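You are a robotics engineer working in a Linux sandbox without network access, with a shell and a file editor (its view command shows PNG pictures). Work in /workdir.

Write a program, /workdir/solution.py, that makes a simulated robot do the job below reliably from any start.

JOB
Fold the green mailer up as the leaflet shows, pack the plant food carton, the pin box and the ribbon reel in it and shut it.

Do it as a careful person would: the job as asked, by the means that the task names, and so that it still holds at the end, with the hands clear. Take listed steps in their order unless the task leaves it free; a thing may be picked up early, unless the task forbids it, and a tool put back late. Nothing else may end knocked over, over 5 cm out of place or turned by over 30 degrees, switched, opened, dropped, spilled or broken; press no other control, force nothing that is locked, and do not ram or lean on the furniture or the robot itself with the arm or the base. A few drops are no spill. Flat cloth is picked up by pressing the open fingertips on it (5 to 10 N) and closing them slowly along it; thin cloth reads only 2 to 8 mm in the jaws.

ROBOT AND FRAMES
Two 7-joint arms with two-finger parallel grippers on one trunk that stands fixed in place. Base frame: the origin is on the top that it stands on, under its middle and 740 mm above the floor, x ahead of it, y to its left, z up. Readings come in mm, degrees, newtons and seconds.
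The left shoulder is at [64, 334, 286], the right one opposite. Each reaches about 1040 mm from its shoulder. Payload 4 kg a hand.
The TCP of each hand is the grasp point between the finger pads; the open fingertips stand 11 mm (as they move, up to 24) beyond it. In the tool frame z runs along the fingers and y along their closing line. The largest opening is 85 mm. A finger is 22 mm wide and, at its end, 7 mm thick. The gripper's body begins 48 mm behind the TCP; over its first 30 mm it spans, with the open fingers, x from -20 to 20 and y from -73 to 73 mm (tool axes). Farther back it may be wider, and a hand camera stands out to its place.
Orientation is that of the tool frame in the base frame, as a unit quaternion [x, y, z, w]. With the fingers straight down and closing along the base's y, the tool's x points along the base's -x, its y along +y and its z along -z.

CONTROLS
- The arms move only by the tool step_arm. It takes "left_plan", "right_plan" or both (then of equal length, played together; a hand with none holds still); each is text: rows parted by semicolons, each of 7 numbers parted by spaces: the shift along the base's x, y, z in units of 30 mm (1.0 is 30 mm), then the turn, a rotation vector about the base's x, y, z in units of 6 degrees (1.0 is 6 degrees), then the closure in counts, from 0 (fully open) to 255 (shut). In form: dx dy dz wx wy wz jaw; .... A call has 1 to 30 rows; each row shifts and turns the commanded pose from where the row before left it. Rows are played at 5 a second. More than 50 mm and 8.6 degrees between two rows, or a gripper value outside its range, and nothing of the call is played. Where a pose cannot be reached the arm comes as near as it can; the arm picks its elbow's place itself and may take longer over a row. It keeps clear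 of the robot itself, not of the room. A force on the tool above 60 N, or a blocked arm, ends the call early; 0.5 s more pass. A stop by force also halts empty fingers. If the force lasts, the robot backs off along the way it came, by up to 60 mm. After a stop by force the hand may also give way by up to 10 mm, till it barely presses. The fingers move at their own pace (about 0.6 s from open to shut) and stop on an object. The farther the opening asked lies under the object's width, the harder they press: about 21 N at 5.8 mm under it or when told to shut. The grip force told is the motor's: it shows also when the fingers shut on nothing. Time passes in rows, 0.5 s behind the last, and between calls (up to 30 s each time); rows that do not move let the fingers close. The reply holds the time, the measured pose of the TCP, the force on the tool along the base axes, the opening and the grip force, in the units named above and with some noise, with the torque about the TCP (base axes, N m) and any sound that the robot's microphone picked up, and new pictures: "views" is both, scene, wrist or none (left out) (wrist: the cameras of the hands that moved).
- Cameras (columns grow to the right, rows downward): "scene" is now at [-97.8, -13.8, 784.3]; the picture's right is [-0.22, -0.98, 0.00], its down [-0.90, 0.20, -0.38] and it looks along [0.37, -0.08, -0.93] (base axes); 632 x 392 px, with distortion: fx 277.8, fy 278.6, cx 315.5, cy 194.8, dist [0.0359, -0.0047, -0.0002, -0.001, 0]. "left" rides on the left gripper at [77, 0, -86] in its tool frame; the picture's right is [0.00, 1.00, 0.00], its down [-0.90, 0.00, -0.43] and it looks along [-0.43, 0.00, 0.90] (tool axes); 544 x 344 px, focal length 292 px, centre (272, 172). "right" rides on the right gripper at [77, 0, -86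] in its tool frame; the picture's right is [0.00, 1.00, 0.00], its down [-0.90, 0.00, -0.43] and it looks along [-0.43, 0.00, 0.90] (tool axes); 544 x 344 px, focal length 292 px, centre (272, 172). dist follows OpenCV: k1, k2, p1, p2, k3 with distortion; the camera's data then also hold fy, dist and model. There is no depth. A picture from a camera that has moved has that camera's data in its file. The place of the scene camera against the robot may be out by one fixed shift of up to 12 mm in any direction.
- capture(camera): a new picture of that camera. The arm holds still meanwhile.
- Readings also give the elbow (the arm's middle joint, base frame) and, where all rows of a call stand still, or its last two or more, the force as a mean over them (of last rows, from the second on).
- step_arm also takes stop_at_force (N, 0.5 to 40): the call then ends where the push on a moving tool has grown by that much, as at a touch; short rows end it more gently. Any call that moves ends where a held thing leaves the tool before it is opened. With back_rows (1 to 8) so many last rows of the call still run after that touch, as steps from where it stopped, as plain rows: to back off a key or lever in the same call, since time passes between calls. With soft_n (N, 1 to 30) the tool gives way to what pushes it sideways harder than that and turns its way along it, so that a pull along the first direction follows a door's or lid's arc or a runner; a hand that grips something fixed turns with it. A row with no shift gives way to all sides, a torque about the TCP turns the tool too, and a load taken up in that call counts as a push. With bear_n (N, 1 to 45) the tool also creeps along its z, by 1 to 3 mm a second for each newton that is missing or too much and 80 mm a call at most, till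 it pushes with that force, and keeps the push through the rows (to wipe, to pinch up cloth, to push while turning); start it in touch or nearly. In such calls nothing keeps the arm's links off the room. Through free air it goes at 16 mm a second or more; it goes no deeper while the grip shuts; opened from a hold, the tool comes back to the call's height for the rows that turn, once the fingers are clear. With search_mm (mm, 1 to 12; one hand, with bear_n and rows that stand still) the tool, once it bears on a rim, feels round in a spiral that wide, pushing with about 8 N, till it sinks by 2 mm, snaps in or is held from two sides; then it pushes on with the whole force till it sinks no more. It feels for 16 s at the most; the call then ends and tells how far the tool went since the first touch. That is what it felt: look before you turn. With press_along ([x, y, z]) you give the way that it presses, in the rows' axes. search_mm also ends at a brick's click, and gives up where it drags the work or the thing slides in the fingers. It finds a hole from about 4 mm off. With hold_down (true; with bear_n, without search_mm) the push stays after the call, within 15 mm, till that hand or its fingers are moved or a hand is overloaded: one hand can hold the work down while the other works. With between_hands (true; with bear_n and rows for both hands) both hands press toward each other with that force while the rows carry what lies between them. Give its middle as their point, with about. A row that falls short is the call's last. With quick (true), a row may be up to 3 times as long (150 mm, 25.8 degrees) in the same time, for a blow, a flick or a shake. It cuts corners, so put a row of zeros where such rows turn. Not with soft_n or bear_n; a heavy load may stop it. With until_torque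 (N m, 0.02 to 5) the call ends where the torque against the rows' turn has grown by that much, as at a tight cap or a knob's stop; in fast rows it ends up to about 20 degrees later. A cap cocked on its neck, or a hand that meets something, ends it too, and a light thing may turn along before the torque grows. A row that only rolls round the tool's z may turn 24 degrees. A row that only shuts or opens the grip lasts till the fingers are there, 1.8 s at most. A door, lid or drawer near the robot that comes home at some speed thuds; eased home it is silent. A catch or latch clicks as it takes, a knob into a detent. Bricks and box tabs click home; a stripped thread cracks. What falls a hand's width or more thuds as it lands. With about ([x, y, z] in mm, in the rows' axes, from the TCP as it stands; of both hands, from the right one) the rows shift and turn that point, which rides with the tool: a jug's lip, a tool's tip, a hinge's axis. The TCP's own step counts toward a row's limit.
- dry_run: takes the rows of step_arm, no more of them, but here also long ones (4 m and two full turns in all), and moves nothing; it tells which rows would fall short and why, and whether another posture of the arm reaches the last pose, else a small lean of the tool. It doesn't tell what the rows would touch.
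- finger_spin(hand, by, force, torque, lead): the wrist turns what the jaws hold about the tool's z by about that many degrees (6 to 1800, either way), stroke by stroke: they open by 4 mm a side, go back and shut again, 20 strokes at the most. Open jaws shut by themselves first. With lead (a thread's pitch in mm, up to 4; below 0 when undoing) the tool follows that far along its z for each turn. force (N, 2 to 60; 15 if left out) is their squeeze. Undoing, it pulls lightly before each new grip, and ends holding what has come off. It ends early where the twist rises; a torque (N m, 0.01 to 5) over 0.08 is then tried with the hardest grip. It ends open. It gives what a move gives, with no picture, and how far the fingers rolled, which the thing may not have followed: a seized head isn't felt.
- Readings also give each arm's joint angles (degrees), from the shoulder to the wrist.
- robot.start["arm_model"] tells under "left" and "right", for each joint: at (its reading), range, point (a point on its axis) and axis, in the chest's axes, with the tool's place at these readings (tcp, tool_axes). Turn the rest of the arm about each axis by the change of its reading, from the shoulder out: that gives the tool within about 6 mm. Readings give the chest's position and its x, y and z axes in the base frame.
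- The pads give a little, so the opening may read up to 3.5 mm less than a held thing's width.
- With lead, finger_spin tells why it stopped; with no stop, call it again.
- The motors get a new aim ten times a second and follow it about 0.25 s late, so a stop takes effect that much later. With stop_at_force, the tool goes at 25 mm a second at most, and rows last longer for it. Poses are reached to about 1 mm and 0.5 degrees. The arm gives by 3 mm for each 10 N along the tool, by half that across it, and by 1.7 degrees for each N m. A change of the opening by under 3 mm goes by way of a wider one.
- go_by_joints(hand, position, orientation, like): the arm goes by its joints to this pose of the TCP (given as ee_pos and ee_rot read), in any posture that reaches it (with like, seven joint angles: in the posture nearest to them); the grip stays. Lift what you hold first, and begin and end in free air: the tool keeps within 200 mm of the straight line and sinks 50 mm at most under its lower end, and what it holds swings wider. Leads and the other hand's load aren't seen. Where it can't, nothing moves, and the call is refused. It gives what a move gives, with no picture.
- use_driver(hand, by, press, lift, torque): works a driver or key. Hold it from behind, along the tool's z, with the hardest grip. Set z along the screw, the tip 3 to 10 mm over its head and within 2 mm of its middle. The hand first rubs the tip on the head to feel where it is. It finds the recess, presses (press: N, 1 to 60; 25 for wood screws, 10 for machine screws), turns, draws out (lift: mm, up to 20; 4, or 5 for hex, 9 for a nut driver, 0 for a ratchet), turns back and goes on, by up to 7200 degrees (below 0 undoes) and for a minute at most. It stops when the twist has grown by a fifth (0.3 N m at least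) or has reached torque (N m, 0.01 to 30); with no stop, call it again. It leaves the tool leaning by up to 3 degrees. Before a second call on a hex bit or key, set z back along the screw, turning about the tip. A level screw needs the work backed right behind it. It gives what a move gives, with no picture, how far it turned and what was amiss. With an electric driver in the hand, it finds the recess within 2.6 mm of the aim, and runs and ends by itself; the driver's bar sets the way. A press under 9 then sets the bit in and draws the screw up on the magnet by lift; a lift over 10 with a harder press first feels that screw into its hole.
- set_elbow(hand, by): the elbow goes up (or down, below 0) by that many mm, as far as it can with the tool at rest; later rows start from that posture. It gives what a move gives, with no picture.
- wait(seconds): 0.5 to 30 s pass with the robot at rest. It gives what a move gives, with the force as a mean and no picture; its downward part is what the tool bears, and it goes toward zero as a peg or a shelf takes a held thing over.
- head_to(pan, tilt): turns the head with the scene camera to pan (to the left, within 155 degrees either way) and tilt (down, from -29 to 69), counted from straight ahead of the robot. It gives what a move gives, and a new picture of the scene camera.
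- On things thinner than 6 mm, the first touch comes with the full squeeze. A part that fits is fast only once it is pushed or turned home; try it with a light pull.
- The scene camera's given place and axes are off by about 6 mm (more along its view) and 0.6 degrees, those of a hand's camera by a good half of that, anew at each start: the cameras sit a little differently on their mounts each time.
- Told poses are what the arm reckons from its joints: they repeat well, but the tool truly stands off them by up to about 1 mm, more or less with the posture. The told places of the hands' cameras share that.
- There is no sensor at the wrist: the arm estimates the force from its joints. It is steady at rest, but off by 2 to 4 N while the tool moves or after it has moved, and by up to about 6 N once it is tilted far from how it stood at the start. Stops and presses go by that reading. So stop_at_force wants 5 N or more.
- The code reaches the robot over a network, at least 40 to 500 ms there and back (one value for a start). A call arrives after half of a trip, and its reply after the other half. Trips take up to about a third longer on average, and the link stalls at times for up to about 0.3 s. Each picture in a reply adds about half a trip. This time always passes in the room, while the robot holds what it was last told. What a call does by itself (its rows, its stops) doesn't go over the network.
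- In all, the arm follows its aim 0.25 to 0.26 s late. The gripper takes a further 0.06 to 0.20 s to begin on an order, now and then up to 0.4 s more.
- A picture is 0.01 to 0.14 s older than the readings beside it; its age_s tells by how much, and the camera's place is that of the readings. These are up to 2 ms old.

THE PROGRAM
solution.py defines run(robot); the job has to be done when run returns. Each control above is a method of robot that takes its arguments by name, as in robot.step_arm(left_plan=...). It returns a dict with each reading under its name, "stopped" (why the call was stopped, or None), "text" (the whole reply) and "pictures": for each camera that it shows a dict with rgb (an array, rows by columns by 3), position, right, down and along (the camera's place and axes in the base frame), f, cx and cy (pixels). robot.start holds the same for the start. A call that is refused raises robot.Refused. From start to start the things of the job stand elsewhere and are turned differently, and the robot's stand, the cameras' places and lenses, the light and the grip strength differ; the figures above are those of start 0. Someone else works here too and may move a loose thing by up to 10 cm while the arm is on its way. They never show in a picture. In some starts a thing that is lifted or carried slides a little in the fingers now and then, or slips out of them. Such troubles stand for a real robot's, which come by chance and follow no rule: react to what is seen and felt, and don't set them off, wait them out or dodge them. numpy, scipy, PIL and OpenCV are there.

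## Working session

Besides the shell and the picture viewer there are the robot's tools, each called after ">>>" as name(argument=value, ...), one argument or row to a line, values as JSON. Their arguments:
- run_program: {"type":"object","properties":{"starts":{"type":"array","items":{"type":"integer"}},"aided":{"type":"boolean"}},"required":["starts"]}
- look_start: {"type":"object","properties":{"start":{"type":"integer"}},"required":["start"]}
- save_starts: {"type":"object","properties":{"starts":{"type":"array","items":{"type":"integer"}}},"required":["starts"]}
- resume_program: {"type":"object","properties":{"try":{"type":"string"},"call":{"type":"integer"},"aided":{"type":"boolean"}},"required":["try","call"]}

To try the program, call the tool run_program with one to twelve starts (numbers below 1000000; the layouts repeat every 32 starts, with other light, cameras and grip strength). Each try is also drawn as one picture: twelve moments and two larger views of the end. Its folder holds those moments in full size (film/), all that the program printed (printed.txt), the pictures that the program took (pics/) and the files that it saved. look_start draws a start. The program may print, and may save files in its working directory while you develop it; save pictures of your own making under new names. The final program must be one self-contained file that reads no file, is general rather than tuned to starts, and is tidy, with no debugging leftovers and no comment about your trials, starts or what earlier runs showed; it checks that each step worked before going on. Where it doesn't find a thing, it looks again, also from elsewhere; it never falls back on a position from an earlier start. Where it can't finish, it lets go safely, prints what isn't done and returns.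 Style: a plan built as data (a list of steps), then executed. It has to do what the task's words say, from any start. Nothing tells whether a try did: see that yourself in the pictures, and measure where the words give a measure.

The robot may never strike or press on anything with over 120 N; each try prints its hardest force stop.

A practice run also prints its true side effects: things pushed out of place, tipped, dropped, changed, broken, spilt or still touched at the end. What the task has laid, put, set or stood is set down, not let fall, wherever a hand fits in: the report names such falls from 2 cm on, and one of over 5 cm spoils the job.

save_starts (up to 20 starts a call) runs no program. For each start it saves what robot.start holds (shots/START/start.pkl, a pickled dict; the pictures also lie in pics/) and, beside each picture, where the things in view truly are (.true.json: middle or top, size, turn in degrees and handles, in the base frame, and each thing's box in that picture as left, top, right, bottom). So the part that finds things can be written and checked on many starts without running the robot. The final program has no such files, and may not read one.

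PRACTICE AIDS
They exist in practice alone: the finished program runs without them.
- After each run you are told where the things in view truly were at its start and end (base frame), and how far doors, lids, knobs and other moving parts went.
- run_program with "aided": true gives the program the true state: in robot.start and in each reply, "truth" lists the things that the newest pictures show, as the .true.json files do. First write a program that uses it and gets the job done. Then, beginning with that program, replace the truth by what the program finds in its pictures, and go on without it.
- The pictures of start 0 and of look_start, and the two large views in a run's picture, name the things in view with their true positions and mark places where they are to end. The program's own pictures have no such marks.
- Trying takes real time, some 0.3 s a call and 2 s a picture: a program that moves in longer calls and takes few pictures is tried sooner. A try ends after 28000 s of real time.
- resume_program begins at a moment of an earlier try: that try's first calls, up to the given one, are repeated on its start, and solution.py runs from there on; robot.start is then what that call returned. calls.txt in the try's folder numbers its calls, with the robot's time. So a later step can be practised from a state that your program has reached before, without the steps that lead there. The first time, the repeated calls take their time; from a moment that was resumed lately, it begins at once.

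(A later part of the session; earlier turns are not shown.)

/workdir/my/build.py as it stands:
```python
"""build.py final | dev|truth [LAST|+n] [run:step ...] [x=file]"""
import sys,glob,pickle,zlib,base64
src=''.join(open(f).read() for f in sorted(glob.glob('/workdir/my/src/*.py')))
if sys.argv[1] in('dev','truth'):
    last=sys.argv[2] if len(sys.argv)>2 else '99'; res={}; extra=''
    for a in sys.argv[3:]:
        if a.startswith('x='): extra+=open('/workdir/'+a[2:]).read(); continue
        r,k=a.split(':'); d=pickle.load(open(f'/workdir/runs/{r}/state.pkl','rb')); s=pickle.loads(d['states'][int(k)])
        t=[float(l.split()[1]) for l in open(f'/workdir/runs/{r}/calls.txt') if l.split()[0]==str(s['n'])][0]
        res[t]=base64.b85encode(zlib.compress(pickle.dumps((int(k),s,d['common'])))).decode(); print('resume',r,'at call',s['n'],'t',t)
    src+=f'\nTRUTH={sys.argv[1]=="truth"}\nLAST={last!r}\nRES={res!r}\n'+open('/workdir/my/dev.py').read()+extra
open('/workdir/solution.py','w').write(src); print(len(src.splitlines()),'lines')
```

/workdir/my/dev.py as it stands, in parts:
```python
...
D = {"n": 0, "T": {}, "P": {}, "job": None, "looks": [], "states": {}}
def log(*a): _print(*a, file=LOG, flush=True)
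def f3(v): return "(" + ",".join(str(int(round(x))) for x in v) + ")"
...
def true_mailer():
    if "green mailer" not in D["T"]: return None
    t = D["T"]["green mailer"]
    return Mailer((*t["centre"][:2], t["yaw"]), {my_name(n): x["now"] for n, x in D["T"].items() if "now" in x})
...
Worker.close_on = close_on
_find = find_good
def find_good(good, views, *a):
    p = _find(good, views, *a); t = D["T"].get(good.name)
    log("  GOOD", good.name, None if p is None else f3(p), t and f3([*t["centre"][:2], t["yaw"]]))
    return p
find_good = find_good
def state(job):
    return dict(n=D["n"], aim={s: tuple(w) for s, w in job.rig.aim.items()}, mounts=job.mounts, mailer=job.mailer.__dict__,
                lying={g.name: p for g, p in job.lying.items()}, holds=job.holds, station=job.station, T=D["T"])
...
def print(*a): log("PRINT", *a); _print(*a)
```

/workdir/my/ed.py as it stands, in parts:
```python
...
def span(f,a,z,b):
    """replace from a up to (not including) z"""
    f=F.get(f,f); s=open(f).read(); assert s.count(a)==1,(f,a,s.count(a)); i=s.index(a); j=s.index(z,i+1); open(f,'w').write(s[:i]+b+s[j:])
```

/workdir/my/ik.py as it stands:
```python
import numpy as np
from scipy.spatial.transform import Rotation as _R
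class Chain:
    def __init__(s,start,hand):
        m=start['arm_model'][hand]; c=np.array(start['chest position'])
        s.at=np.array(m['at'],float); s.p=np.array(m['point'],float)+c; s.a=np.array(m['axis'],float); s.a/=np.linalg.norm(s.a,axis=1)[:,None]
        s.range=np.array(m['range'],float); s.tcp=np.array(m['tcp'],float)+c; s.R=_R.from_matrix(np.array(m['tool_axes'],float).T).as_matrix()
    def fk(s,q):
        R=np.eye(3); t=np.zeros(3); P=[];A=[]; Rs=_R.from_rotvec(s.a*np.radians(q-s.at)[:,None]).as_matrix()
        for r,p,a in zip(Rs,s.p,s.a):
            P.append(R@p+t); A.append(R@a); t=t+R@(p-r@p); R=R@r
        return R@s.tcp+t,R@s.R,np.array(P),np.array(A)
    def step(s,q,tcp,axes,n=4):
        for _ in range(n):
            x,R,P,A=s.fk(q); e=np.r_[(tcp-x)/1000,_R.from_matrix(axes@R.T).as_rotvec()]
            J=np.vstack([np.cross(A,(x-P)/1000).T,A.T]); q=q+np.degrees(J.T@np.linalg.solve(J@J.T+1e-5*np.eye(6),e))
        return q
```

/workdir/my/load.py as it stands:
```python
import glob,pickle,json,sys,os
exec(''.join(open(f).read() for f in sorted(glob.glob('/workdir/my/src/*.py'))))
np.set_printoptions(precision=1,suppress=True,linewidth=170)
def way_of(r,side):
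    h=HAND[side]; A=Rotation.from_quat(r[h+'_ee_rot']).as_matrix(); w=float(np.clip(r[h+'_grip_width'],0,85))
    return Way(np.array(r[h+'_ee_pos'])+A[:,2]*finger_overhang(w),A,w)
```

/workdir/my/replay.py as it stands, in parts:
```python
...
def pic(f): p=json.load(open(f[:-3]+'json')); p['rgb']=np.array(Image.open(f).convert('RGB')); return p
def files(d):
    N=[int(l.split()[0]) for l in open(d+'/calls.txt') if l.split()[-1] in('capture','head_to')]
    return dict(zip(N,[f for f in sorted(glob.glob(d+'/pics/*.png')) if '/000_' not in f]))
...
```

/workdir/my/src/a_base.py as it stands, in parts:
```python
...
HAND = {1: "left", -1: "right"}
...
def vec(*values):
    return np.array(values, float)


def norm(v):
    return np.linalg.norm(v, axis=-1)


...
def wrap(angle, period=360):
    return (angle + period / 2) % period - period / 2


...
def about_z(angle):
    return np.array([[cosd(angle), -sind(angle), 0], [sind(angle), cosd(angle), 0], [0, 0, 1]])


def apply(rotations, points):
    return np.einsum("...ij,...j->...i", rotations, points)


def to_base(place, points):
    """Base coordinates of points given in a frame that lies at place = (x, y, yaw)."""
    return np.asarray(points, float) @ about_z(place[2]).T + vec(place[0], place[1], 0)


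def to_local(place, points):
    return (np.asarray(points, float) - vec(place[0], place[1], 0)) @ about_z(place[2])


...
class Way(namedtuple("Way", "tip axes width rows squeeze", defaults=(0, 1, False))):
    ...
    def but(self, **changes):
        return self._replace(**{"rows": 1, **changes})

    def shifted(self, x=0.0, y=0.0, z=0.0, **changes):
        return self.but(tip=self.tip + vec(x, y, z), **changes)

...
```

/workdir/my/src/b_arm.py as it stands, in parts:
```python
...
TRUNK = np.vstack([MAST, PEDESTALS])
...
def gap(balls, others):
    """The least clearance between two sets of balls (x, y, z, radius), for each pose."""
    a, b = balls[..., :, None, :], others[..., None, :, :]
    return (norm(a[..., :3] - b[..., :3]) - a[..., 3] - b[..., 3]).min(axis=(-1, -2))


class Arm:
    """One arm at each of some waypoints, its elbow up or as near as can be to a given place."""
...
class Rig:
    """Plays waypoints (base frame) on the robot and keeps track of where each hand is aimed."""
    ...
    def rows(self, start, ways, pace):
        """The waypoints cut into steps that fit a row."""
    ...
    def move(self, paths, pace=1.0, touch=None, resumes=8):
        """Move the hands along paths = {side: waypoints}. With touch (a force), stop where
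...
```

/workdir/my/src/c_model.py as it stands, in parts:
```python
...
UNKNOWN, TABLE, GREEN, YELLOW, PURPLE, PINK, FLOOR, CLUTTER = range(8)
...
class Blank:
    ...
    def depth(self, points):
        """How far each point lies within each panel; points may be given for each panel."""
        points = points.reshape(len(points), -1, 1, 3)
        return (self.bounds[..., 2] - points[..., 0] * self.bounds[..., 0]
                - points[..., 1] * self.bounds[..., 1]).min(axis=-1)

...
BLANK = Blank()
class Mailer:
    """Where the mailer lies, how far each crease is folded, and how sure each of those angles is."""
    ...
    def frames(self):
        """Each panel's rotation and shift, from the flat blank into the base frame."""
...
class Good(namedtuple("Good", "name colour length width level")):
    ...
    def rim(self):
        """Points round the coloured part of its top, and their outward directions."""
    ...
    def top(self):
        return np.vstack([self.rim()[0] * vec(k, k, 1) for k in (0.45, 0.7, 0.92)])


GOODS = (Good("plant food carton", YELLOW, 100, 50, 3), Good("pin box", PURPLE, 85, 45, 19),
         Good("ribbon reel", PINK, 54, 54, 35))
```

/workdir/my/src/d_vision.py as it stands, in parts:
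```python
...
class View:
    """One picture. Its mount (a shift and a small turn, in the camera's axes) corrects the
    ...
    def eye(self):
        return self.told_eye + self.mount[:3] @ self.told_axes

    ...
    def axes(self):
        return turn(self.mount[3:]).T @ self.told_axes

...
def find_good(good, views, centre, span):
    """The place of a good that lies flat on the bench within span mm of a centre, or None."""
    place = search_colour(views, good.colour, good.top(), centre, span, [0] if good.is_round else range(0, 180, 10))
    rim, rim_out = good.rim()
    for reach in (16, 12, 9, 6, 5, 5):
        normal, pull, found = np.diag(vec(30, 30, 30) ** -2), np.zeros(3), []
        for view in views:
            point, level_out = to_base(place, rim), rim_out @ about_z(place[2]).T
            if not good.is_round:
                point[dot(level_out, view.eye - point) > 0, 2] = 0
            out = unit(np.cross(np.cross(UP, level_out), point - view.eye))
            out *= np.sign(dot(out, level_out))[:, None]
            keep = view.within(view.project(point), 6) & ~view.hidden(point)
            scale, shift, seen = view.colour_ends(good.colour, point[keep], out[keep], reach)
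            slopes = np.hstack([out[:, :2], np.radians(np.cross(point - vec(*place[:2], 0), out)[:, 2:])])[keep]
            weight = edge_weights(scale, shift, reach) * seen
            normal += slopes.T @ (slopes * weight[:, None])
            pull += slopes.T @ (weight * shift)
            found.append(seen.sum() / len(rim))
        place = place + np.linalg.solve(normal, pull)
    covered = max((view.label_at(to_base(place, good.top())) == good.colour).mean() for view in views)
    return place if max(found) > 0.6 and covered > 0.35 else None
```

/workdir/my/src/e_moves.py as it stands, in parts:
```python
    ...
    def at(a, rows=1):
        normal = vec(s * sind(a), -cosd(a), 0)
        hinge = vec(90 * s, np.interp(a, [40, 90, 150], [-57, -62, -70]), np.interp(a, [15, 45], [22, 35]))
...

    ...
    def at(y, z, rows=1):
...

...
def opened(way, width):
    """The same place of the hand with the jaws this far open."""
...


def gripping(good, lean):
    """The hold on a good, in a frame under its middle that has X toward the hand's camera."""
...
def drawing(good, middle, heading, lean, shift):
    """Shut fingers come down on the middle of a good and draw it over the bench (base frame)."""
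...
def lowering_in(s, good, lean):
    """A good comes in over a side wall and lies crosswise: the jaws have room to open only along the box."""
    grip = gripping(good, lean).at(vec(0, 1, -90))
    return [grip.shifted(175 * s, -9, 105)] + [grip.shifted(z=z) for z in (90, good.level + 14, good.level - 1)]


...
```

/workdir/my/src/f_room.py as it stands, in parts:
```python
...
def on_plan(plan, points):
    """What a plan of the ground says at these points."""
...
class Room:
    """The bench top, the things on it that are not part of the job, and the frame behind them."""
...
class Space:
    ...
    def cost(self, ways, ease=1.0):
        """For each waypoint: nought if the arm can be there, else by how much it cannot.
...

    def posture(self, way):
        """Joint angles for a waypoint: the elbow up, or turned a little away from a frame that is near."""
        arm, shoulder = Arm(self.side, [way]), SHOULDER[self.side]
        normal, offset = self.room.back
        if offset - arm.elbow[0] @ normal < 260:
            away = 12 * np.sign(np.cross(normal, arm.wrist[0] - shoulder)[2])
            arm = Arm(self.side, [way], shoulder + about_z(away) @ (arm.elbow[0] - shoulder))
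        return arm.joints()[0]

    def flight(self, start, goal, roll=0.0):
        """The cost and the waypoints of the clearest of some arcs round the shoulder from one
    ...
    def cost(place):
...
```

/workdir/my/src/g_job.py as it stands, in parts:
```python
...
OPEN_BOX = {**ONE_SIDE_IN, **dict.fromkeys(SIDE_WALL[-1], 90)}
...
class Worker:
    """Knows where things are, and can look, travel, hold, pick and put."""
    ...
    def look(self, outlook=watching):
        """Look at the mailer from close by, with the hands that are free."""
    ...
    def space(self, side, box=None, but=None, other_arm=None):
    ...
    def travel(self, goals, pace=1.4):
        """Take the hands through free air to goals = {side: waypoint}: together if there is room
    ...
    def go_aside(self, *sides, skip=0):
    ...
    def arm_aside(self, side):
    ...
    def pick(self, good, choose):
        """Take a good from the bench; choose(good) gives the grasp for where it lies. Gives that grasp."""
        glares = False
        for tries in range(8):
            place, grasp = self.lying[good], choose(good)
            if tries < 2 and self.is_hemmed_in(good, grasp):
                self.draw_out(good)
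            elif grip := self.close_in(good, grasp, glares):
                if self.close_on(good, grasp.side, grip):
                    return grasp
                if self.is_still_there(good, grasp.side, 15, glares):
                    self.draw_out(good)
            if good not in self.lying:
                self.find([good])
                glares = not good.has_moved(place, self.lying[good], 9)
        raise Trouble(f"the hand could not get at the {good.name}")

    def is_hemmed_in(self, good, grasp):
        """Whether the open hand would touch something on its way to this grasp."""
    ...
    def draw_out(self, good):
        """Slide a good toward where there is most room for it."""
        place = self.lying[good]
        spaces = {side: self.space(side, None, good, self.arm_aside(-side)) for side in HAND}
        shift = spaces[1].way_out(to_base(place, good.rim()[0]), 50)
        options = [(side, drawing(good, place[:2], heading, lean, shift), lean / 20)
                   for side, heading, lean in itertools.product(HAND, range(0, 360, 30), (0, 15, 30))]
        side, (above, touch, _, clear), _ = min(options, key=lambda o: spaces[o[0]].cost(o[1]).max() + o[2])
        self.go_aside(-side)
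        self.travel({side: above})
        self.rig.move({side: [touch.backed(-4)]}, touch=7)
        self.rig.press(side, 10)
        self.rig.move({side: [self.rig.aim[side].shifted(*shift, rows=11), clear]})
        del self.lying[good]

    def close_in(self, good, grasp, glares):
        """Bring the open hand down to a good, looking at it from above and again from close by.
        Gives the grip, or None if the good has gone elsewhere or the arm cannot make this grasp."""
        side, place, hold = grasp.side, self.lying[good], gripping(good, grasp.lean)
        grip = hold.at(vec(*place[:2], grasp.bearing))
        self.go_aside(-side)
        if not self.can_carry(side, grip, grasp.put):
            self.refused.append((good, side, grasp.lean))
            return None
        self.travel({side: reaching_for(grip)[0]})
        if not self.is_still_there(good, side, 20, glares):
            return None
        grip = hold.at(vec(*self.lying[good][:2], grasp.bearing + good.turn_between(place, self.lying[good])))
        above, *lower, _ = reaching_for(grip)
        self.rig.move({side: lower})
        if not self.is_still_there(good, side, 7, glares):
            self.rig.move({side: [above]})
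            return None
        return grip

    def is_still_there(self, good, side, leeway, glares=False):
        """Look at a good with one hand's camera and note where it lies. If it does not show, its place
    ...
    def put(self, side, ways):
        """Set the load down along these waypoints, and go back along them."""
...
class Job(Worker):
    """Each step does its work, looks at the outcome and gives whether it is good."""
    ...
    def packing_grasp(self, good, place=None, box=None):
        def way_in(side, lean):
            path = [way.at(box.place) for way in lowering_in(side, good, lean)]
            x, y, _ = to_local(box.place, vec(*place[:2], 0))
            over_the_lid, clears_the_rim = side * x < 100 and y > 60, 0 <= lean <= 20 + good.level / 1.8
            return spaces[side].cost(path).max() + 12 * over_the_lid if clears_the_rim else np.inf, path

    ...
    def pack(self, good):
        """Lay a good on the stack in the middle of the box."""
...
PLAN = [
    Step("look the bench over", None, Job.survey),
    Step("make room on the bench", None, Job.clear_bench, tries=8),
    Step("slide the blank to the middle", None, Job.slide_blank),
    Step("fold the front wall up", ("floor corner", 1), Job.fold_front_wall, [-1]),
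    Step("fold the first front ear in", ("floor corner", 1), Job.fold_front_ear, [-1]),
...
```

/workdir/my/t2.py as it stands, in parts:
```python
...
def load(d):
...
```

```bash
cd /workdir; cat > my/t17.py <<'E'
exec(open('/workdir/my/load.py').read()); exec(open('/workdir/my/replay.py').read())
import re
arms=np.array([[0,0,3000,1.]]); cases=[]
for d in sorted(glob.glob('runs/055_*')):
    F=files(d); S=pickle.load(open(d+'/state.pkl','rb'))['states']; L=open(d+'/log.txt').read().splitlines(); n=0
    for i,l in enumerate(L):
        if l.startswith('== '): mounts=pickle.loads(S[int(l.split()[1])])['mounts']
        if l[0].isdigit() and ' see ' not in l: n=int(l.split()[0])
        m=re.match(r'  GOOD (.*) (\(.*\)|None) (\(.*\))',l)
        if m and n+1 in F and n not in F and n+2 not in F:
            c=F[n+1].split('_')[-1][:-4]; g=[g for g in GOODS if g.name==m[1]][0]
            cases.append((d[-7:],n+1,g,View(c,pic(F[n+1]),mounts[c],arms),vec(*eval(m[3]))))
F=files('runs/068_start3338')
cases+=[('3338',n,GOODS[1],View('right',pic(F[n]),np.zeros(6),arms),vec(135,-169,71)) for n in (21,23)]
_s=search_colour
def ev():
    E=[]
    for d,n,g,v,t in cases:
        p=find_good(g,[v],t+vec(2,-1,0),140); E.append(np.nan if p is None else norm(p[:2]-t[:2]))
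    return np.array(E)
a=ev()
def search_colour(views,colour,shape,*r): return _s(views,colour,shape if colour==PINK else np.vstack([shape,shape*vec(1,1,0)]),*r)
b=ev()
for x in a,b: print(len(x),np.isnan(x).sum(),np.nanpercentile(x,[50,90,97,100]))
for c,x,y in zip(cases,a,b):
    if not max(x,y)<3.5: print(c[0],c[1],c[2].name,c[3].axes[2],round(c[3].eye[2]),round(x,1),round(y,1))
E
python3 my/t17.py
```

```text
136 9 [ 1.9  3.8  5.8 12.3]
136 8 [1.9 3.6 5.6 6.3]
start14 14 pin box [-0.7 -0.4 -0.6] 152 nan nan
start14 23 pin box [-0.7 -0.4 -0.6] 153 nan nan
start14 25 pin box [-0.7 -0.4 -0.6] 78 6.0 6.0
start14 33 pin box [-0.4  0.7 -0.6] 152 5.6 5.6
start14 36 ribbon reel [-0.4  0.  -0.9] 209 4.4 4.4
start14 38 ribbon reel [-0.4  0.  -0.9] 124 3.9 3.9
start14 286 plant food carton [-0.2 -0.6 -0.8] 202 nan nan
start14 293 plant food carton [-0.1 -0.6 -0.8] 201 nan nan
start14 295 plant food carton [-0.2 -0.6 -0.8] 116 nan 2.3
start26 14 plant food carton [ 0.3  0.4 -0.9] 214 5.8 5.8
start26 16 plant food carton [ 0.2  0.4 -0.9] 128 4.7 4.7
_start3 17 ribbon reel [-0.4 -0.2 -0.9] 210 6.3 6.3
_start3 19 ribbon reel [-0.4 -0.2 -0.9] 125 5.4 5.4
_start3 27 ribbon reel [-0.2 -0.4 -0.9] 211 5.4 5.4
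_start3 30 pin box [-0.3 -0.3 -0.9] 215 5.8 5.8
_start3 32 pin box [-0.3 -0.3 -0.9] 129 5.3 5.3
_start6 24 pin box [-0.4  0.1 -0.9] 214 3.6 3.6
_start6 298 plant food carton [-0.3 -0.5 -0.8] 205 nan nan
_start6 311 plant food carton [-0.3 -0.5 -0.8] 205 nan nan
_start6 318 plant food carton [-0.3 -0.5 -0.8] 205 nan nan
_start6 320 plant food carton [-0.3 -0.5 -0.8] 120 nan nan
_start7 13 ribbon reel [-0.4  0.  -0.9] 212 4.2 4.2
_start7 15 ribbon reel [-0.4  0.  -0.9] 127 3.7 3.7
3338 23 pin box [-0.2 -0.7 -0.7] 96 12.3 2.1
```

```bash
cd /workdir; python3 - <<'E'
import sys; sys.path.insert(0,'/workdir/my'); from ed import *
sub('d','''    place = search_colour(views, good.colour, good.top(), centre, span, [0] if good.is_round else range(0, 180, 10))
''','''    top = good.top()
    shape, yaws = (top, [0]) if good.is_round else (np.vstack([top, top * vec(1, 1, 0)]), range(0, 180, 10))
    place = search_colour(views, good.colour, shape, centre, span, yaws)
''')
sub('d','to_base(place, good.top())) == good.colour','to_base(place, top)) == good.colour')
sub('f','''    def posture(self, way):''','''    def way_out(self, points, length):
        """The level shift of this length that takes some points to where the bench has most room."""
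        def room_after(shift):
            balls = np.c_[points + shift, np.zeros(len(points))]
            return min(self.tree.query(balls[:, :3])[0].min(), gap(balls, TRUNK),
                       on_plan(self.room.within, balls).min() + 30)

        shifts = [length * about_z(angle)[:, 0] for angle in range(0, 360, 15)]
        return max(shifts, key=lambda shift: room_after(shift / 2) + room_after(shift))

    def posture(self, way):''')
sub('g','self.close_in(good, grasp, glares):','self.close_in(good, grasp, 7 + 2 * tries, glares):')
sub('g','def close_in(self, good, grasp, glares):','def close_in(self, good, grasp, leeway, glares):')
sub('g','if not self.is_still_there(good, side, 7, glares):','if not self.is_still_there(good, side, leeway, glares):')
sub('dev','''_find = find_good
''','''_do = Worker.draw_out
def draw_out(self, good): print("DRAW", good.name, f3(self.lying[good])); return _do(self, good)
Worker.draw_out = draw_out
_find = find_good
''')
E
sed -n 81,200p my/sim.py; (OMP_NUM_THREADS=1 python3 my/sim.py $(seq 0 15) > /tmp/a.txt 2>&1 & OMP_NUM_THREADS=1 python3 my/sim.py $(seq 16 31) > /tmp/b.txt 2>&1; wait); cat /tmp/a.txt /tmp/b.txt | cut -c1-230
```

```text
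        c={'gap':-gap(Arm(1,W[1]).balls(),Arm(-1,W[-1]).balls()).min()}
        for k in P:
            st=Arm(k,W[k]).strain(); c['strain']=max(c.get('strain',0),st.max()); c['room']=max(c.get('room',0),(Space(s.room,k).cost(W[k])-st).max()-8)
            if 'travel' in stack: card=s.m.surface(); c['card']=max(c.get('card',0),-gap(Arm(k,W[k]).balls(),np.c_[card,np.zeros(len(card))]).min())
        if s.leaf:
            for k in P:
                b=Arm(k,W[k]).balls(); d=s.leaf.query(b[...,:3])[0]-b[...,3]; c['leaf']=max(c.get('leaf',-99),12-d.min())
                if d.min()<10: i,j=np.unravel_index(d.argmin(),d.shape); log('   leaf',HAND[k],'row',i,'of',len(d),'ball',j,f3(b[i,j]),round(d.min()))
            c['cardleaf']=12-s.leaf.query(s.m.surface())[0].min()
        for n,x in c.items():
            if x>2: key=f'{s.n}{n}'+'T'*('travel' in stack); s.worst[key]=max(s.worst.get(key,0),round(x)); log('   !',key,round(x))
        heard=None
        if 'follow' in stack and s.todo is not None:
            for n,a in s.todo.items(): s.m.expect(n,a)
            s.todo=None; heard='click, click'
        return dict(s.s,stopped=None,truth=s.truth(),heard=heard)
Rig.press=lambda *a:None
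Rig.can_reach=lambda *a:True
_acc=Job.accomplish
def wrapped(job,step):
    f=job.rig.robot; f.n=PLAN.index(step); f.todo=RESULT(step); return _acc(job,step)
Job.accomplish=wrapped
if __name__=='__main__':
    for st in map(int,sys.argv[1:]):
        LOG=open(f'log{st}.txt','w'); D.update(n=0,T={},P={},looks=[],states={}); f=Fake(st); t0=time.time()
        try: run(f)
        except Exception: traceback.print_exc()
        _print(st,'step',f.n,'calls',D['n'],'J',f.nj,'t',round(f.s['clock']),'cpu',round(time.time()-t0),'parks',open(f'log{st}.txt').read().count('clear_bench/park |'),f.worst,flush=True)
0 step 24 calls 380 J 32 t 672 cpu 19 parks 2 {'0strainT': 4}
1 step 24 calls 370 J 28 t 627 cpu 17 parks 2 {'0strainT': 13, '0roomT': 47}
2 step 24 calls 366 J 23 t 616 cpu 19 parks 2 {'0strainT': 5}
3 step 24 calls 375 J 26 t 656 cpu 19 parks 2 {'0strainT': 2}
4 step 24 calls 395 J 34 t 704 cpu 24 parks 2 {}
5 step 24 calls 390 J 37 t 688 cpu 24 parks 2 {}
6 step 24 calls 397 J 28 t 705 cpu 26 parks 3 {}
7 step 24 calls 391 J 31 t 699 cpu 24 parks 2 {'2gapT': 2}
8 step 24 calls 389 J 31 t 679 cpu 25 parks 2 {}
9 step 24 calls 381 J 23 t 648 cpu 20 parks 3 {'1strain': 4, '1strainT': 7}
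10 step 24 calls 384 J 28 t 670 cpu 25 parks 2 {'2gapT': 5, '13leaf': 5}
11 step 24 calls 375 J 30 t 677 cpu 22 parks 1 {}
12 step 24 calls 374 J 30 t 638 cpu 18 parks 2 {}
13 step 24 calls 366 J 22 t 617 cpu 20 parks 2 {'0strainT': 2, '2strain': 4}
14 step 24 calls 387 J 29 t 673 cpu 24 parks 2 {}
15 step 24 calls 385 J 26 t 675 cpu 22 parks 2 {'2gapT': 3}
16 step 24 calls 388 J 27 t 666 cpu 24 parks 3 {}
17 step 24 calls 389 J 30 t 694 cpu 25 parks 2 {'0cardleafT': 7, '1cardleafT': 7, '1cardleaf': 7, '2cardleafT': 7, '18leaf': 11}
18 step 24 calls 383 J 35 t 673 cpu 22 parks 2 {}
19 step 24 calls 376 J 30 t 654 cpu 19 parks 2 {}
20 step 24 calls 390 J 21 t 668 cpu 27 parks 3 {}
21 step 24 calls 371 J 21 t 663 cpu 26 parks 1 {'2strainT': 5, '2strain': 3, '11cardleaf': 9, '11cardleafT': 9, '12cardleafT': 9, '12cardleaf': 9, '13cardleafT': 9, '13leaf': 10, '13cardleaf': 9, '14leaf': 12}
22 step 24 calls 398 J 28 t 692 cpu 25 parks 3 {}
DRAW ribbon reel (41,94,0)
DRAW ribbon reel (41,94,0)
23 step 24 calls 387 J 27 t 691 cpu 68 parks 2 {'1room': 72, '1strainT': 6, '1roomT': 73}
24 step 24 calls 380 J 23 t 653 cpu 25 parks 2 {'0strainT': 12, '0roomT': 29, '2strain': 7}
25 step 24 calls 385 J 40 t 686 cpu 20 parks 2 {'1strainT': 4, '2strain': 3}
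26 step 24 calls 383 J 16 t 680 cpu 43 parks 2 {'2strain': 6, '2cardleaf': 10, '2cardleafT': 10, '3cardleafT': 7, '3cardleaf': 7, '3leaf': 18, '8leafT': 10, '8room': 39, '8leaf': 27, '11cardleaf': 8, '11cardleafT': 8, '12cardleafT
27 step 24 calls 364 J 21 t 613 cpu 20 parks 2 {'0strainT': 11, '0roomT': 18}
28 step 24 calls 386 J 29 t 678 cpu 21 parks 2 {'0cardleafT': 6, '1cardleafT': 6, '1cardleaf': 6, '2cardleafT': 6, '2gapT': 3}
29 step 24 calls 392 J 29 t 693 cpu 26 parks 2 {'0cardleafT': 3, '1cardleafT': 3, '1cardleaf': 3, '2cardleafT': 3, '2leaf': 4, '13leaf': 14}
30 step 24 calls 371 J 27 t 634 cpu 16 parks 2 {}
31 step 24 calls 384 J 25 t 648 cpu 19 parks 3 {'0strainT': 15, '0roomT': 65}
```

```bash
cd /workdir; python3 - <<'E'
import sys; sys.path.insert(0,'/workdir/my'); from ed import *
sub('g','''            elif grip := self.close_in(good, grasp, 7 + 2 * tries, glares):
''','''            if good in self.lying and (grip := self.close_in(good, grasp, 7 + 2 * tries, glares)):
''')
span('g','    def draw_out(self, good):','        self.go_aside(-side)\n        self.travel({side: above})\n        self.rig.move({side: [touch','''    def draw_out(self, good):
        """Slide a good toward where there is most room, if a shut hand can get at it, and forget its place."""
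        place, options = self.lying[good], []
        spaces = {side: self.space(side, None, good, self.arm_aside(-side)) for side in HAND}
        shift = spaces[1].way_out(to_base(place, good.rim()[0]), 50)
        for side, heading, lean in itertools.product(HAND, range(0, 360, 30), (0, 15, 30)):
            ways = drawing(good, place[:2], heading, lean, shift)
            options.append((spaces[side].cost(ways).max() + lean / 20, side, ways))
        cost, side, (above, touch, _, clear) = min(options, key=lambda option: option[0])
        if cost > 12:
            return
''')
E
awk '/^== 18/,/^== 19/' /tmp/sim/log17.txt | cut -c1-150; grep "^26" /tmp/b.txt; awk '/^== 18/,/^== 19/' runs/055_start17/log.txt | cut -c1-150
```

```text
== 18 pack the ribbon reel (call 287, cpu 43)
288 t532 /pick/close_in/go_aside/travel/fly | l (418,-170,370) F(0,0,0) w85 >   
289 t534 /pick/close_in/go_aside/travel/fly | l J (0,0,0) q(-15,21,0,70,5,107,16) like(-15,0,5,16) >   
290 t536 /transfer/pick/close_in/travel/fly | r (-162,-220,114) F(0,0,0) w82 >   
  GOOD ribbon reel (460,-133,0) (460,-133,-57)
   leaf right row 3 of 4 ball 7 (460,-74,69,18) 1
   ! 18leaf 11
292 t538 pack/transfer/pick/close_in | r (-165,-220,28) F(0,0,0) w82 >   
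  GOOD ribbon reel (460,-133,0) (460,-133,-57)
  GRASP ribbon reel right (460,-133,4) (26,446,4,0,0,-26)
   leaf right row 0 of 1 ball 7 (460,-74,45,18) 3
   ! 18leaf 9
294 t540 ck/transfer/pick/close_on/close_on | r (-165,-220,4) F(0,0,0) w82 >   
   leaf right row 0 of 6 ball 8 (460,-81,66,20) 7
   ! 18leaf 5
295 t542 ck/transfer/pick/close_on/close_on | r (-165,-220,29) F(0,0,0) w54 >  @rib=460,-133,33,-57,0  
296 t546 pack/transfer/travel/fly | r (-175,-8,109) F(0,0,0) w54 >  @rib=248,-143,113,-57,0  
297 t548 pack/transfer | r (0,1,94) F(0,0,0) w54 >  @rib=239,32,98,-57,0  
298 t551 pack/transfer/put | r (0,1,38) F(0,0,0) w54 >  @rib=239,32,42,-57,0  
299 t555 pack/transfer/put/release | r (-175,-8,110) F(0,0,0) w62 >   
300 t558 pack/is_packed/look/travel/fly | l (135,-45,215) F(0,0,0) w85 | r (-135,-45,215) F(0,0,0) w85 >   
301 t560 pack/is_packed/look/travel/fly | l J (0,0,0) q(32,6,0,117,-4,62,-30) like(32,0,-4,-30) >   
  FIT 0.74 (240,32,90) err[-0.3, -0.0, -0.0] 
== 19 fold the first wing in (call 304, cpu 44)
26 step 24 calls 383 J 16 t 680 cpu 43 parks 2 {'2strain': 6, '2cardleaf': 10, '2cardleafT': 10, '3cardleafT': 7, '3cardleaf': 7, '3leaf': 18, '8leafT': 10, '8room': 39, '8leaf': 27, '11cardleaf': 8, '11cardleafT': 8, '12cardleafT': 8, '12cardleaf': 8, '13cardleafT': 8, '13room': 73, '13leaf': 35, '13cardleaf': 8, '14cardleaf': 8, '14cardleafT': 8, '14leaf': 36, '14room': 52, '15leaf': 12, '16leaf': 3, '16leafT': 8}
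== 18 pack the ribbon reel (call 311, cpu 16)
312 t691 /pick/close_in/go_aside/travel/fly | l (420,-170,371) F(0,1,1) w85 >   
313 DRY every row is in reach
314 t694 /transfer/pick/close_in/travel/fly | r (-189,-219,113) F(0,0,1) w82 >   
  GOOD ribbon reel (459,-159,0) (460,-160,-58)
316 t696 n_code/pack/transfer/pick/close_in | r (-189,-217,27) F(-1,0,1) w82 >   
  GOOD ribbon reel (459,-160,0) (460,-160,-58)
  GRASP ribbon reel right (459,-159,4) (23,434,4,0,0,-23)
318 t699 ck/transfer/pick/close_on/close_on | r (-189,-217,4) F(1,-1,1) w82 >   
319 t701 ck/transfer/pick/close_on/close_on | r (-189,-218,29) F(-1,1,0) w54 >  @rib=460,-159,34,-58,0  
320 t706 _run_code/pack/transfer/travel/fly | r (1,-25,108) F(-1,0,0) w54 >  @rib=267,30,113,-58,0  
321 t707 le_as_main/_run_code/pack/transfer | r (0,-2,93) F(0,0,1) w54 >  @rib=244,29,98,-58,0  
322 t710 s_main/_run_code/pack/transfer/put | r (0,-2,38) F(-1,-1,4) w54 >  @rib=244,30,43,-58,0  
323 t714 run_code/pack/transfer/put/release | r (-1,-25,110) F(0,0,0) w62 >   
324 t717 ode/pack/is_packed/look/travel/fly | l (134,-45,214) F(0,-1,1) w85 | r (-135,-45,215) F(0,0,1) w85 >   
  FIT 0.84 (241,30,90) err[-2.2, -0.3, 0.1] L=-3/-1
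== 19 fold the first wing in (call 327, cpu 17)
```

```bash
cd /workdir; cat > my/x7.py <<'E'

RNG = np.random.default_rng()
def local_truth(job, good):
    t = D["T"][good.name]; m = true_mailer()
    return f"{f3(to_local(m.place, t['centre']))} yaw {wrap(t['yaw'] - m.place[2], 180):.0f} tilt {t.get('tilt', 0):.0f}"
def drop(job, good, x):
    grasp = job.pick(good, job.packing_grasp); s = grasp.side
    a, b = grasp.put[:2]; at = a.but(tip=b.tip + (a.tip - b.tip) * x / 175)
    job.travel({s: a}, 0.9)
    job.rig.move({s: [at]})
    del job.loads[s]
    job.rig.move({s: [opened(job.rig.aim[s], good.width + 8).but(rows=6)]})
    job.rig.move({s: [job.rig.aim[s].shifted(z=50)]})
    job.look(); log("DROP", good.name, round(x * s), "->", local_truth(job, good))
def drops(job, good):
    if SPOTS[GOODS.index(good)] and not job.attempt:
        drop(job, good, SPOTS[GOODS.index(good)]); return False
    ok = Job.pack(job, good); log("PACKED", ok, local_truth(job, good)); return ok
SPOTS = [135, 122, 124]
for k in (16, 17, 18): PLAN[k] = PLAN[k]._replace(action=drops)
E
python3 my/build.py dev +3 055_start0:16 x=my/x7.py
```

```text
resume 055_start0 at call 248 t 428.8
2201 lines
```

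>>> resume_program(
  try="055_start0",
  call=248,
  aided=true,
)

```text
start 0: the program ran to its end; ended at 684 s after 150 calls; force stops 0; side effects: none; picture: runs/073_start0/film.png
truly, at the start (base frame, mm): green mailer middle [242.0, -137.0, 2.0], turned 128.0 degrees; plant food carton middle [234.0, -528.0, 8.0], turned -173.0 degrees; green mailer inside top [239.0, -140.0, 3.0], turned 128.0 degrees; pin box middle [308.0, 91.0, 8.0], turned -49.0 degrees; ribbon reel middle [144.0, 170.0, 8.0], turned 125.0 degrees; green mailer front wall middle [313.0, -81.0, 2.0], turned to 0.0 degrees (shut 90.0, open 0.0); green mailer right front ear middle [241.0, 9.0, 2.0], turned to -0.0 degrees (shut 90.0, open 0.0); green mailer left front ear middle [384.0, -172.0, 2.0], turned to -0.0 degrees (shut 90.0, open 0.0); green mailer left inner wall middle [368.0, -297.0, 2.0], turned to 0.0 degrees (shut 90.0, open 0.0); green mailer right outer wall middle [163.0, -36.0, 2.0], turned to -0.0 degrees (shut 90.0, open 0.0); green mailer left wall top middle [345.0, -267.0, 2.0], turned to 0.0 degrees (shut 90.0, open 0.0); green mailer left outer wall middle [321.0, -238.0, 2.0], turned to -0.0 degrees (shut 90.0, open 0.0); green mailer right wall top middle [139.0, -7.0, 2.0], turned to 0.0 degrees (shut 90.0, open 0.0); green mailer right inner wall middle [116.0, 23.0, 2.0], turned to 0.0 degrees (shut 90.0, open 0.0); green mailer left back ear middle [243.0, -283.0, 2.0], turned to 0.0 degrees (shut 90.0, open 0.0); green mailer back wall middle [170.0, -193.0, 2.0], turned to -0.0 degrees (shut 90.0, open 0.0)
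truly, at the end (base frame, mm): green mailer middle [245.0, 15.0, 2.0], turned 87.0 degrees; plant food carton middle [242.0, 17.0, 11.0], turned 178.0 degrees; green mailer inside top [241.0, 16.0, 3.0], turned 87.0 degrees; pin box middle [244.0, 18.0, 27.0], turned -2.0 degrees; ribbon reel middle [241.0, 31.0, 43.0], turned 14.0 degrees; green mailer right lid wing middle [180.0, 126.0, 125.0], turned to -1.3 degrees (shut 90.0, open 0.0); green mailer left lid wing middle [171.0, -89.0, 125.0], turned to 0.3 degrees (shut 90.0, open 0.0); green mailer left wall top middle [241.0, -75.0, 71.0], turned to 89.5 degrees (shut 90.0, open 0.0); green mailer right wall top middle [249.0, 105.0, 71.0], turned to 89.8 degrees (shut 90.0, open 0.0); green mailer tuck flap middle [166.0, 19.0, 210.0], turned to -0.0 degrees (shut 90.0, open 0.0); green mailer left front ear middle [274.0, -76.0, 36.0], turned to 89.5 degrees (shut 90.0, open 0.0); green mailer lid middle [175.0, 19.0, 125.0], turned to -0.6 degrees (shut 90.0, open 0.0); green mailer left outer wall middle [240.0, -78.0, 36.0], turned to 89.6 degrees (shut 90.0, open 0.0); green mailer left inner wall middle [241.0, -71.0, 37.0], turned to 89.9 degrees (shut 90.0, open 0.0); green mailer right front ear middle [282.0, 104.0, 36.0], turned to 89.5 degrees (shut 90.0, open 0.0); green mailer right outer wall middle [249.0, 109.0, 36.0], turned to 89.6 degrees (shut 90.0, open 0.0)
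truly, parts that move: green mailer front wall turns from 90 (shut) to 0 (open) degrees: 0 at the start, 0 to 86.7 on the way, 86.7 at the end; green mailer right front ear turns from 90 (shut) to 0 (open) degrees: -0 at the start, -0 to 89.5 on the way, 89.5 at the end; green mailer left front ear turns from 90 (shut) to 0 (open) degrees: -0 at the start, -0 to 89.5 on the way, 89.5 at the end; green mailer left inner wall turns from 90 (shut) to 0 (open) degrees: 0 at the start, 0 to 89.9 on the way, 89.9 at the end; green mailer right outer wall turns from 90 (shut) to 0 (open) degrees: -0 at the start, -0 to 89.7 on the way, 89.6 at the end; green mailer left wall top turns from 90 (shut) to 0 (open) degrees: 0 at the start, 0 to 89.6 on the way, 89.5 at the end; green mailer left outer wall turns from 90 (shut) to 0 (open) degrees: -0 at the start, -0 to 89.6 on the way, 89.6 at the end; green mailer right wall top turns from 90 (shut) to 0 (open) degrees: 0 at the start, 0 to 91.3 on the way, 89.8 at the end
pack the plant food carton: the plant food carton is not in the fingers
pack the pin box: stopped in row 2 (left hand): the held thing left the tool; the commanded pose is now the measured one
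DRAW pin box (246,163,0)
```

```bash
cd /workdir; grep -v -E " J |DRY|travel/fly|FIT" runs/073_*/log.txt | cut -c1-170
```

```text
== 16 pack the plant food carton (call 248, cpu 1)
249 t431 as_main/_run_code/keep_hold/let_go | l (89,-25,100) F(0,0,0) w30 >   
  GOOD plant food carton (232,-527,7) (234,-528,-173)
260 t448 _run_code/drops/drop/pick/close_in | r (-557,9,29) F(3,2,1) w79 >   
  GOOD plant food carton (232,-527,7) (234,-528,-173)
  GRASP plant food carton right (232,-527,5) (-40,298,5,0,10,47)
262 t450 /drops/drop/pick/close_on/close_on | r (-557,12,5) F(3,0,0) w79 >   
263 t452 /drops/drop/pick/close_on/close_on | r (-558,13,29) F(2,1,0) w39 >   
PRINT pack the plant food carton: the plant food carton is not in the fingers
264 t453 _run_module_as_main/_run_code >   
265 t454 n_module_as_main/_run_code/recover | l (417,-172,370) F(0,0,-1) w85 >  stopped in row 1 (right hand): the held thing left the tool; the commanded pose is now the
266 t457 n_module_as_main/_run_code/recover | r (-555,-7,142) F(2,2,0) w10 (10.1 g0) >   
276 t469 _as_main/_run_code/drops/pack/find >   
  GOOD plant food carton (234,-527,7) (235,-528,-173)
  GOOD plant food carton (234,-526,7) (235,-528,-173)
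283 t476 /drops/pack/transfer/pick/close_in | r (-556,7,29) F(2,3,-1) w78 >   
  GOOD plant food carton (234,-526,7) (235,-528,-173)
  GRASP plant food carton right (234,-526,5) (-39,298,5,0,10,46)
285 t478 ck/transfer/pick/close_on/close_on | r (-557,11,5) F(2,0,-1) w78 >   
286 t480 ck/transfer/pick/close_on/close_on | r (-557,11,31) F(2,0,0) w50 >  @pla=234,-526,34,-173,0  
288 t487 main/_run_code/drops/pack/transfer | r (0,1,95) F(0,1,1) w50 >  @pla=240,31,95,-180,0  
289 t491 /_run_code/drops/pack/transfer/put | r (0,1,11) F(0,3,9) w50 >  @pla=241,31,11,-180,0  
290 t496 de/drops/pack/transfer/put/release | r (-175,-8,113) F(1,0,1) w58 >   
PACKED True (1,2,11) yaw -90 tilt 0
== 17 pack the pin box (call 294, cpu 2)
  GOOD pin box (337,378,20) (338,379,20)
299 t508 _run_code/drops/drop/pick/close_in | l (346,-99,27) F(-1,1,-1) w73 >   
  GOOD pin box (338,377,20) (338,379,20)
  GRASP pin box left (337,378,4) (10,282,4,0,0,10)
301 t510 /drops/drop/pick/close_on/close_on | l (345,-99,3) F(0,1,-1) w73 >   
302 t513 /drops/drop/pick/close_on/close_on | l (345,-99,29) F(-2,1,-2) w44 >  @pin=338,377,34,20,0  
304 t518 odule_as_main/_run_code/drops/drop | l (122,-6,101) F(0,1,-2) w0 >  @pin=247,162,8,0,0 stopped in row 2 (left hand): the held thing left the tool; the commanded 
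PRINT pack the pin box: stopped in row 2 (left hand): the held thing left the tool; the commanded pose is now the measured one
305 t519 _run_module_as_main/_run_code >   
306 t521 n_module_as_main/_run_code/recover | l (121,-6,144) F(-1,0,-1) w10 (10.1 g0) >   
307 t522 n_module_as_main/_run_code/recover | r (-482,-167,373) F(1,-1,1) w85 >   
317 t535 _as_main/_run_code/drops/pack/find >   
  GOOD pin box (246,163,0) (247,162,0)
PRINT DRAW pin box (246,163,0)
321 t552 rk/transfer/pick/draw_out/draw_out | r (132,-6,15) F(-2,0,1) w0 >  stopped in row 4 (right hand): the force on the tool changed by as much as was asked; the comm
322 t553 nsfer/pick/draw_out/draw_out/press | r (132,-6,15) F(-4,0,6) w0 >   
323 t554 nsfer/pick/draw_out/draw_out/press | r (132,-6,15) F(-5,1,10) w0 >   
324 t558 rk/transfer/pick/draw_out/draw_out | r (174,19,126) F(1,2,-1) w0 >  @pin=224,204,8,3,0  
327 t568 drops/pack/park/transfer/pick/find >   
  GOOD pin box (224,203,4) (224,204,3)
  GOOD pin box (222,203,3) (224,204,3)
333 t574 s/pack/park/transfer/pick/close_in | l (172,13,29) F(0,0,-1) w73 >   
  GOOD pin box (222,202,3) (224,204,3)
  GRASP pin box left (222,203,5) (-29,252,5,0,10,33)
335 t576 rk/transfer/pick/close_on/close_on | l (172,18,6) F(0,0,0) w73 >   
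336 t579 rk/transfer/pick/close_on/close_on | l (172,18,31) F(-1,1,-1) w44 >  @pin=223,203,33,3,0  
338 t583 _run_code/drops/pack/park/transfer | l (348,-101,21) F(0,0,0) w44 >  @pin=341,381,24,20,0  
339 t585 _code/drops/pack/park/transfer/put | l (348,-101,5) F(1,1,3) w44 >  @pin=341,381,8,20,0  
340 t587 ops/pack/park/transfer/put/release | l (348,-101,39) F(0,0,-1) w52 >   
341 t589 _as_main/_run_code/drops/pack/park | l (354,-119,113) F(0,1,-2) w73 >   
  GOOD pin box (340,379,20) (341,381,20)
  GOOD pin box (341,379,20) (341,381,20)
346 t592 /drops/pack/transfer/pick/close_in | l (348,-101,27) F(1,1,-1) w73 >   
  GOOD pin box (341,379,20) (341,381,20)
  GRASP pin box left (341,379,4) (10,285,4,0,0,10)
348 t594 ck/transfer/pick/close_on/close_on | l (348,-101,4) F(0,1,0) w73 >   
349 t596 ck/transfer/pick/close_on/close_on | l (347,-102,28) F(-2,1,-3) w44 >  @pin=342,380,34,20,0  
351 t601 main/_run_code/drops/pack/transfer | l (-1,1,93) F(1,0,-2) w44 >  @pin=242,31,98,0,0  
352 t604 /_run_code/drops/pack/transfer/put | l (0,1,22) F(0,0,0) w44 >  @pin=242,32,27,0,0  
353 t609 de/drops/pack/transfer/put/release | l (174,-8,111) F(-1,0,-1) w52 >   
PACKED True (2,1,27) yaw -90 tilt 0
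== 18 pack the ribbon reel (call 357, cpu 8)
  GOOD ribbon reel (337,259,0) (338,261,105)
362 t623 _run_code/drops/drop/pick/close_in | l (227,-98,28) F(-1,0,-1) w82 >   
  GOOD ribbon reel (338,259,0) (338,261,105)
  GRASP ribbon reel left (337,259,4) (-14,286,4,0,0,14)
364 t625 /drops/drop/pick/close_on/close_on | l (228,-98,3) F(0,2,0) w82 >   
365 t627 /drops/drop/pick/close_on/close_on | l (228,-99,29) F(-1,-1,-1) w54 >  @rib=339,259,33,105,0  
367 t630 odule_as_main/_run_code/drops/drop | l (123,-6,104) F(-1,0,0) w54 >  @rib=247,154,109,106,0  
368 t633 odule_as_main/_run_code/drops/drop | l (123,-6,106) F(-1,0,0) w63 >  @rib=247,155,8,104,0  {'heard': 'thud'}
369 t634 odule_as_main/_run_code/drops/drop | l (124,-6,156) F(-1,1,-2) w63 >   
DROP ribbon reel 124 -> (125,-4,8) yaw 14 tilt 0
379 t647 _as_main/_run_code/drops/pack/find >   
  GOOD ribbon reel (246,156,0) (247,155,104)
  GOOD ribbon reel (246,154,0) (247,155,104)
386 t660 /drops/pack/transfer/pick/close_in | r (132,-5,30) F(0,-2,0) w82 >   
  GOOD ribbon reel (245,154,0) (247,155,104)
  GRASP ribbon reel right (246,154,7) (73,625,7,0,20,17)
388 t661 ck/transfer/pick/close_on/close_on | r (123,-5,6) F(2,1,2) w82 >   
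389 t664 ck/transfer/pick/close_on/close_on | r (123,-6,32) F(1,1,-1) w54 >  @rib=246,155,34,104,0  
391 t671 main/_run_code/drops/pack/transfer | r (-1,1,96) F(1,1,1) w54 >  @rib=241,30,99,14,0  
392 t674 /_run_code/drops/pack/transfer/put | r (0,1,41) F(1,2,2) w54 >  @rib=241,31,43,14,0  
393 t678 de/drops/pack/transfer/put/release | r (-175,-8,113) F(1,2,0) w62 >   
PACKED True (16,5,43) yaw -73 tilt 0
END 19 398 {'scene': [-6.0, -0.6, 9.6, 0.3, -0.4, 0.4], 'left': [2.0, 3.7, 10.3, -0.2, 0.1, -0.3], 'right': [0.5, 4.9, -5.5, 0.0, -0.1, 0.2]}
```

```bash
cd /workdir; grep -E "^(318|319|320|38[0-9]|39[0-8]) |@gre" runs/073_*/log.txt | cut -c1-190; tail -4 runs/073_*/log.txt | cut -c1-150
```

```text
320 t546 /pick/draw_out/draw_out/travel/fly | r (132,-5,125) F(3,1,1) w0 >   
382 DRY every row is in reach
383 t656 /transfer/pick/close_in/travel/fly | r (147,-28,118) F(1,0,0) w82 >   
384 t657 /transfer/pick/close_in/travel/fly | r (162,-6,111) F(1,0,0) w82 >   
386 t660 /drops/pack/transfer/pick/close_in | r (132,-5,30) F(0,-2,0) w82 >   
388 t661 ck/transfer/pick/close_on/close_on | r (123,-5,6) F(2,1,2) w82 >   
389 t664 ck/transfer/pick/close_on/close_on | r (123,-6,32) F(1,1,-1) w54 >  @rib=246,155,34,104,0  
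390 t668 ode/drops/pack/transfer/travel/fly | r (-175,-8,112) F(3,1,1) w54 >  @gre=245,15,2,87,0 @pla=242,17,11,178,0 @pin=244,18,27,-2,0 @rib=251,-144,114,14,1  
391 t671 main/_run_code/drops/pack/transfer | r (-1,1,96) F(1,1,1) w54 >  @rib=241,30,99,14,0  
392 t674 /_run_code/drops/pack/transfer/put | r (0,1,41) F(1,2,2) w54 >  @rib=241,31,43,14,0  
393 t678 de/drops/pack/transfer/put/release | r (-175,-8,113) F(1,2,0) w62 >   
394 t682 ops/pack/is_packed/look/travel/fly | l (135,-45,215) F(0,1,0) w85 | r (-135,-45,214) F(1,0,0) w85 >   
395 t683 ops/pack/is_packed/look/travel/fly | l J (0,0,0) q(30,6,-2,117,-3,62,-31) like(32,0,-4,-31) >   
  FIT 0.80 (243,15,87) err[-2.2, -0.4, 0.3] LWT=87/90 LIW=92/90
  FIT 0.81 (243,14,87) err[-2.2, -1.0, 0.3] L=-3/-1 LWT=87/90 LIW=92/90
PACKED True (16,5,43) yaw -73 tilt 0
END 19 398 {'scene': [-6.0, -0.6, 9.6, 0.3, -0.4, 0.4], 'left': [2.0, 3.7, 10.3, -0.2, 0.1, -0.3], 'right': [0.5, 4.9, -5.5, 0.0, -0.1, 0.2]}
```

```bash
cd /workdir; python3 - <<'E'
import sys; sys.path.insert(0,'/workdir/my'); from ed import *
sub('g','''            path = [way.at(box.place) for way in lowering_in(side, good, lean)]
            x, y, _ = to_local(box.place, vec(*place[:2], 0))
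''','''            x, y, _ = to_local(box.place, vec(*place[:2], 0))
            path = [way.at(box.place) for way in lowering_in(side if side * x > -30 else -side, good, lean)]
''')
sub('e','"""A good comes in over a side wall and lies','"""A good comes in over side wall s and lies')
E
cat > my/t18.py <<'E'
exec(open('/workdir/my/load.py').read())
if len(sys.argv)>1: Arm.LOAD[:,3]=float(sys.argv[1])
rng=np.random.default_rng(1); out=[]
for r in (0,3,10,17):
    d=pickle.load(open(f'runs/055_start{r}/state.pkl','rb')); job=Job.__new__(Job)
    job.room=Room.__new__(Room); job.room.__dict__,job.stations,job.busy=d['common']; job.room.tree=cKDTree(job.room.points); job.refused=[]
    job.mailer=m=Mailer(job.stations['packing'],OPEN_BOX); R,S=m.frames()
    g=np.mgrid[-235:236:3,-126:298:3,1:2].reshape(3,-1).T.astype(float); dep=BLANK.depth(g); k=dep.argmax(1)[dep.max(1)>=0]; g=g[dep.max(1)>=0]
    tree=cKDTree(apply(R[k],g)+S[k])
    for i in range(60):
        good=GOODS[i%3]; loc=vec(rng.uniform(-300,300),rng.uniform(-260,90),0); place=vec(*to_base(m.place,loc)[:2],rng.uniform(0,180))
        P=good.rim()[0]*vec(1.1,1.1,1); P=np.vstack([P,P*vec(1,1,0)])
        if tree.query(to_base(place,P))[0].min()<4 or (abs(loc[0])<95 and loc[1]>-60) or on_plan(job.room.clear,place)<70 or on_plan(job.room.within,place)<20: continue
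        job.lying={good:place}; gr=job.packing_grasp(good); hem=job.is_hemmed_in(good,gr); c2=None
        if hem:
            sp={s:job.space(s,None,good,job.arm_aside(-s)) for s in HAND}; sh=sp[1].way_out(to_base(place,good.rim()[0]),50)
            c2=min(sp[s].cost(drawing(good,place[:2],h,l,sh)).max()+l/20 for s in HAND for h in range(0,360,30) for l in (0,15,30))
            place=place+0.9*sh; job.lying={good:place}; gr=job.packing_grasp(good); hem=1+job.is_hemmed_in(good,gr)
        hold=gripping(good,gr.lean); st=hold.at(vec(*place[:2],gr.bearing)).shifted(z=25); job.lying={}
        c,path=job.space(gr.side).flight(st,gr.put[0]); rows=Rig.rows(Rig,st,path,0.3)
        load=min(tree.query((P-hold.tip)@hold.axes@w.axes.T+w.tip)[0].min() for w in rows)
        b=Arm(gr.side,[w.but(squeeze=False) for w in rows]).balls(); hand=(tree.query(b[...,:3])[0]-b[...,3]).min()
        over=sum(abs(q[0])<100 and abs(q[1])<65 for q in to_local(m.place,[w.tip for w in rows]))
        out.append((load,hand,hem))
        if min(load,hand)<5 or hem or gr.cost>10 or over: print(r,good.name[:5],loc[:2],round(place[2]),'side',gr.side,'lean',gr.lean,'cost',round(gr.cost),'hem',int(hem),c2 and round(c2),'load',round(load),'hand',round(hand),'over',over)
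print(len(out))
E
python3 my/t18.py
```

```text
0 plant [-152.7    9. ] 38 side -1 lean 10 cost 1 hem 1 0.0 load 25 hand 24 over 0
0 plant [155.6 -51.1] 165 side 1 lean 10 cost 1 hem 1 0.0 load 25 hand 45 over 0
3 pin b [-254.9   77. ] 97 side 1 lean 0 cost 16 hem 0 None load 31 hand 58 over 0
3 pin b [ 13.3 -92.3] 97 side 1 lean 10 cost 34 hem 2 0.0 load 6 hand -4 over 7
10 pin b [187.6  63.4] 120 side -1 lean 0 cost 16 hem 0 None load 27 hand 7 over 0
10 pin b [-128.1   71.5] 173 side -1 lean 20 cost 1 hem 1 2 load 21 hand 9 over 0
10 pin b [135.9  43.8] 9 side 1 lean 20 cost 1 hem 1 1 load 24 hand 26 over 0
10 plant [-200.1   60.4] 28 side 1 lean 10 cost 15 hem 0 None load 26 hand 17 over 0
10 ribbo [128.5  77.5] 137 side 1 lean 38 cost 2 hem 1 3 load 35 hand 8 over 0
10 ribbo [ -9.1 -95. ] 157 side 1 lean 10 cost 1 hem 0 None load 3 hand 17 over 3
17 plant [135.3 -90.7] 142 side 1 lean 0 cost 1 hem 1 0.0 load 25 hand 35 over 0
106
```

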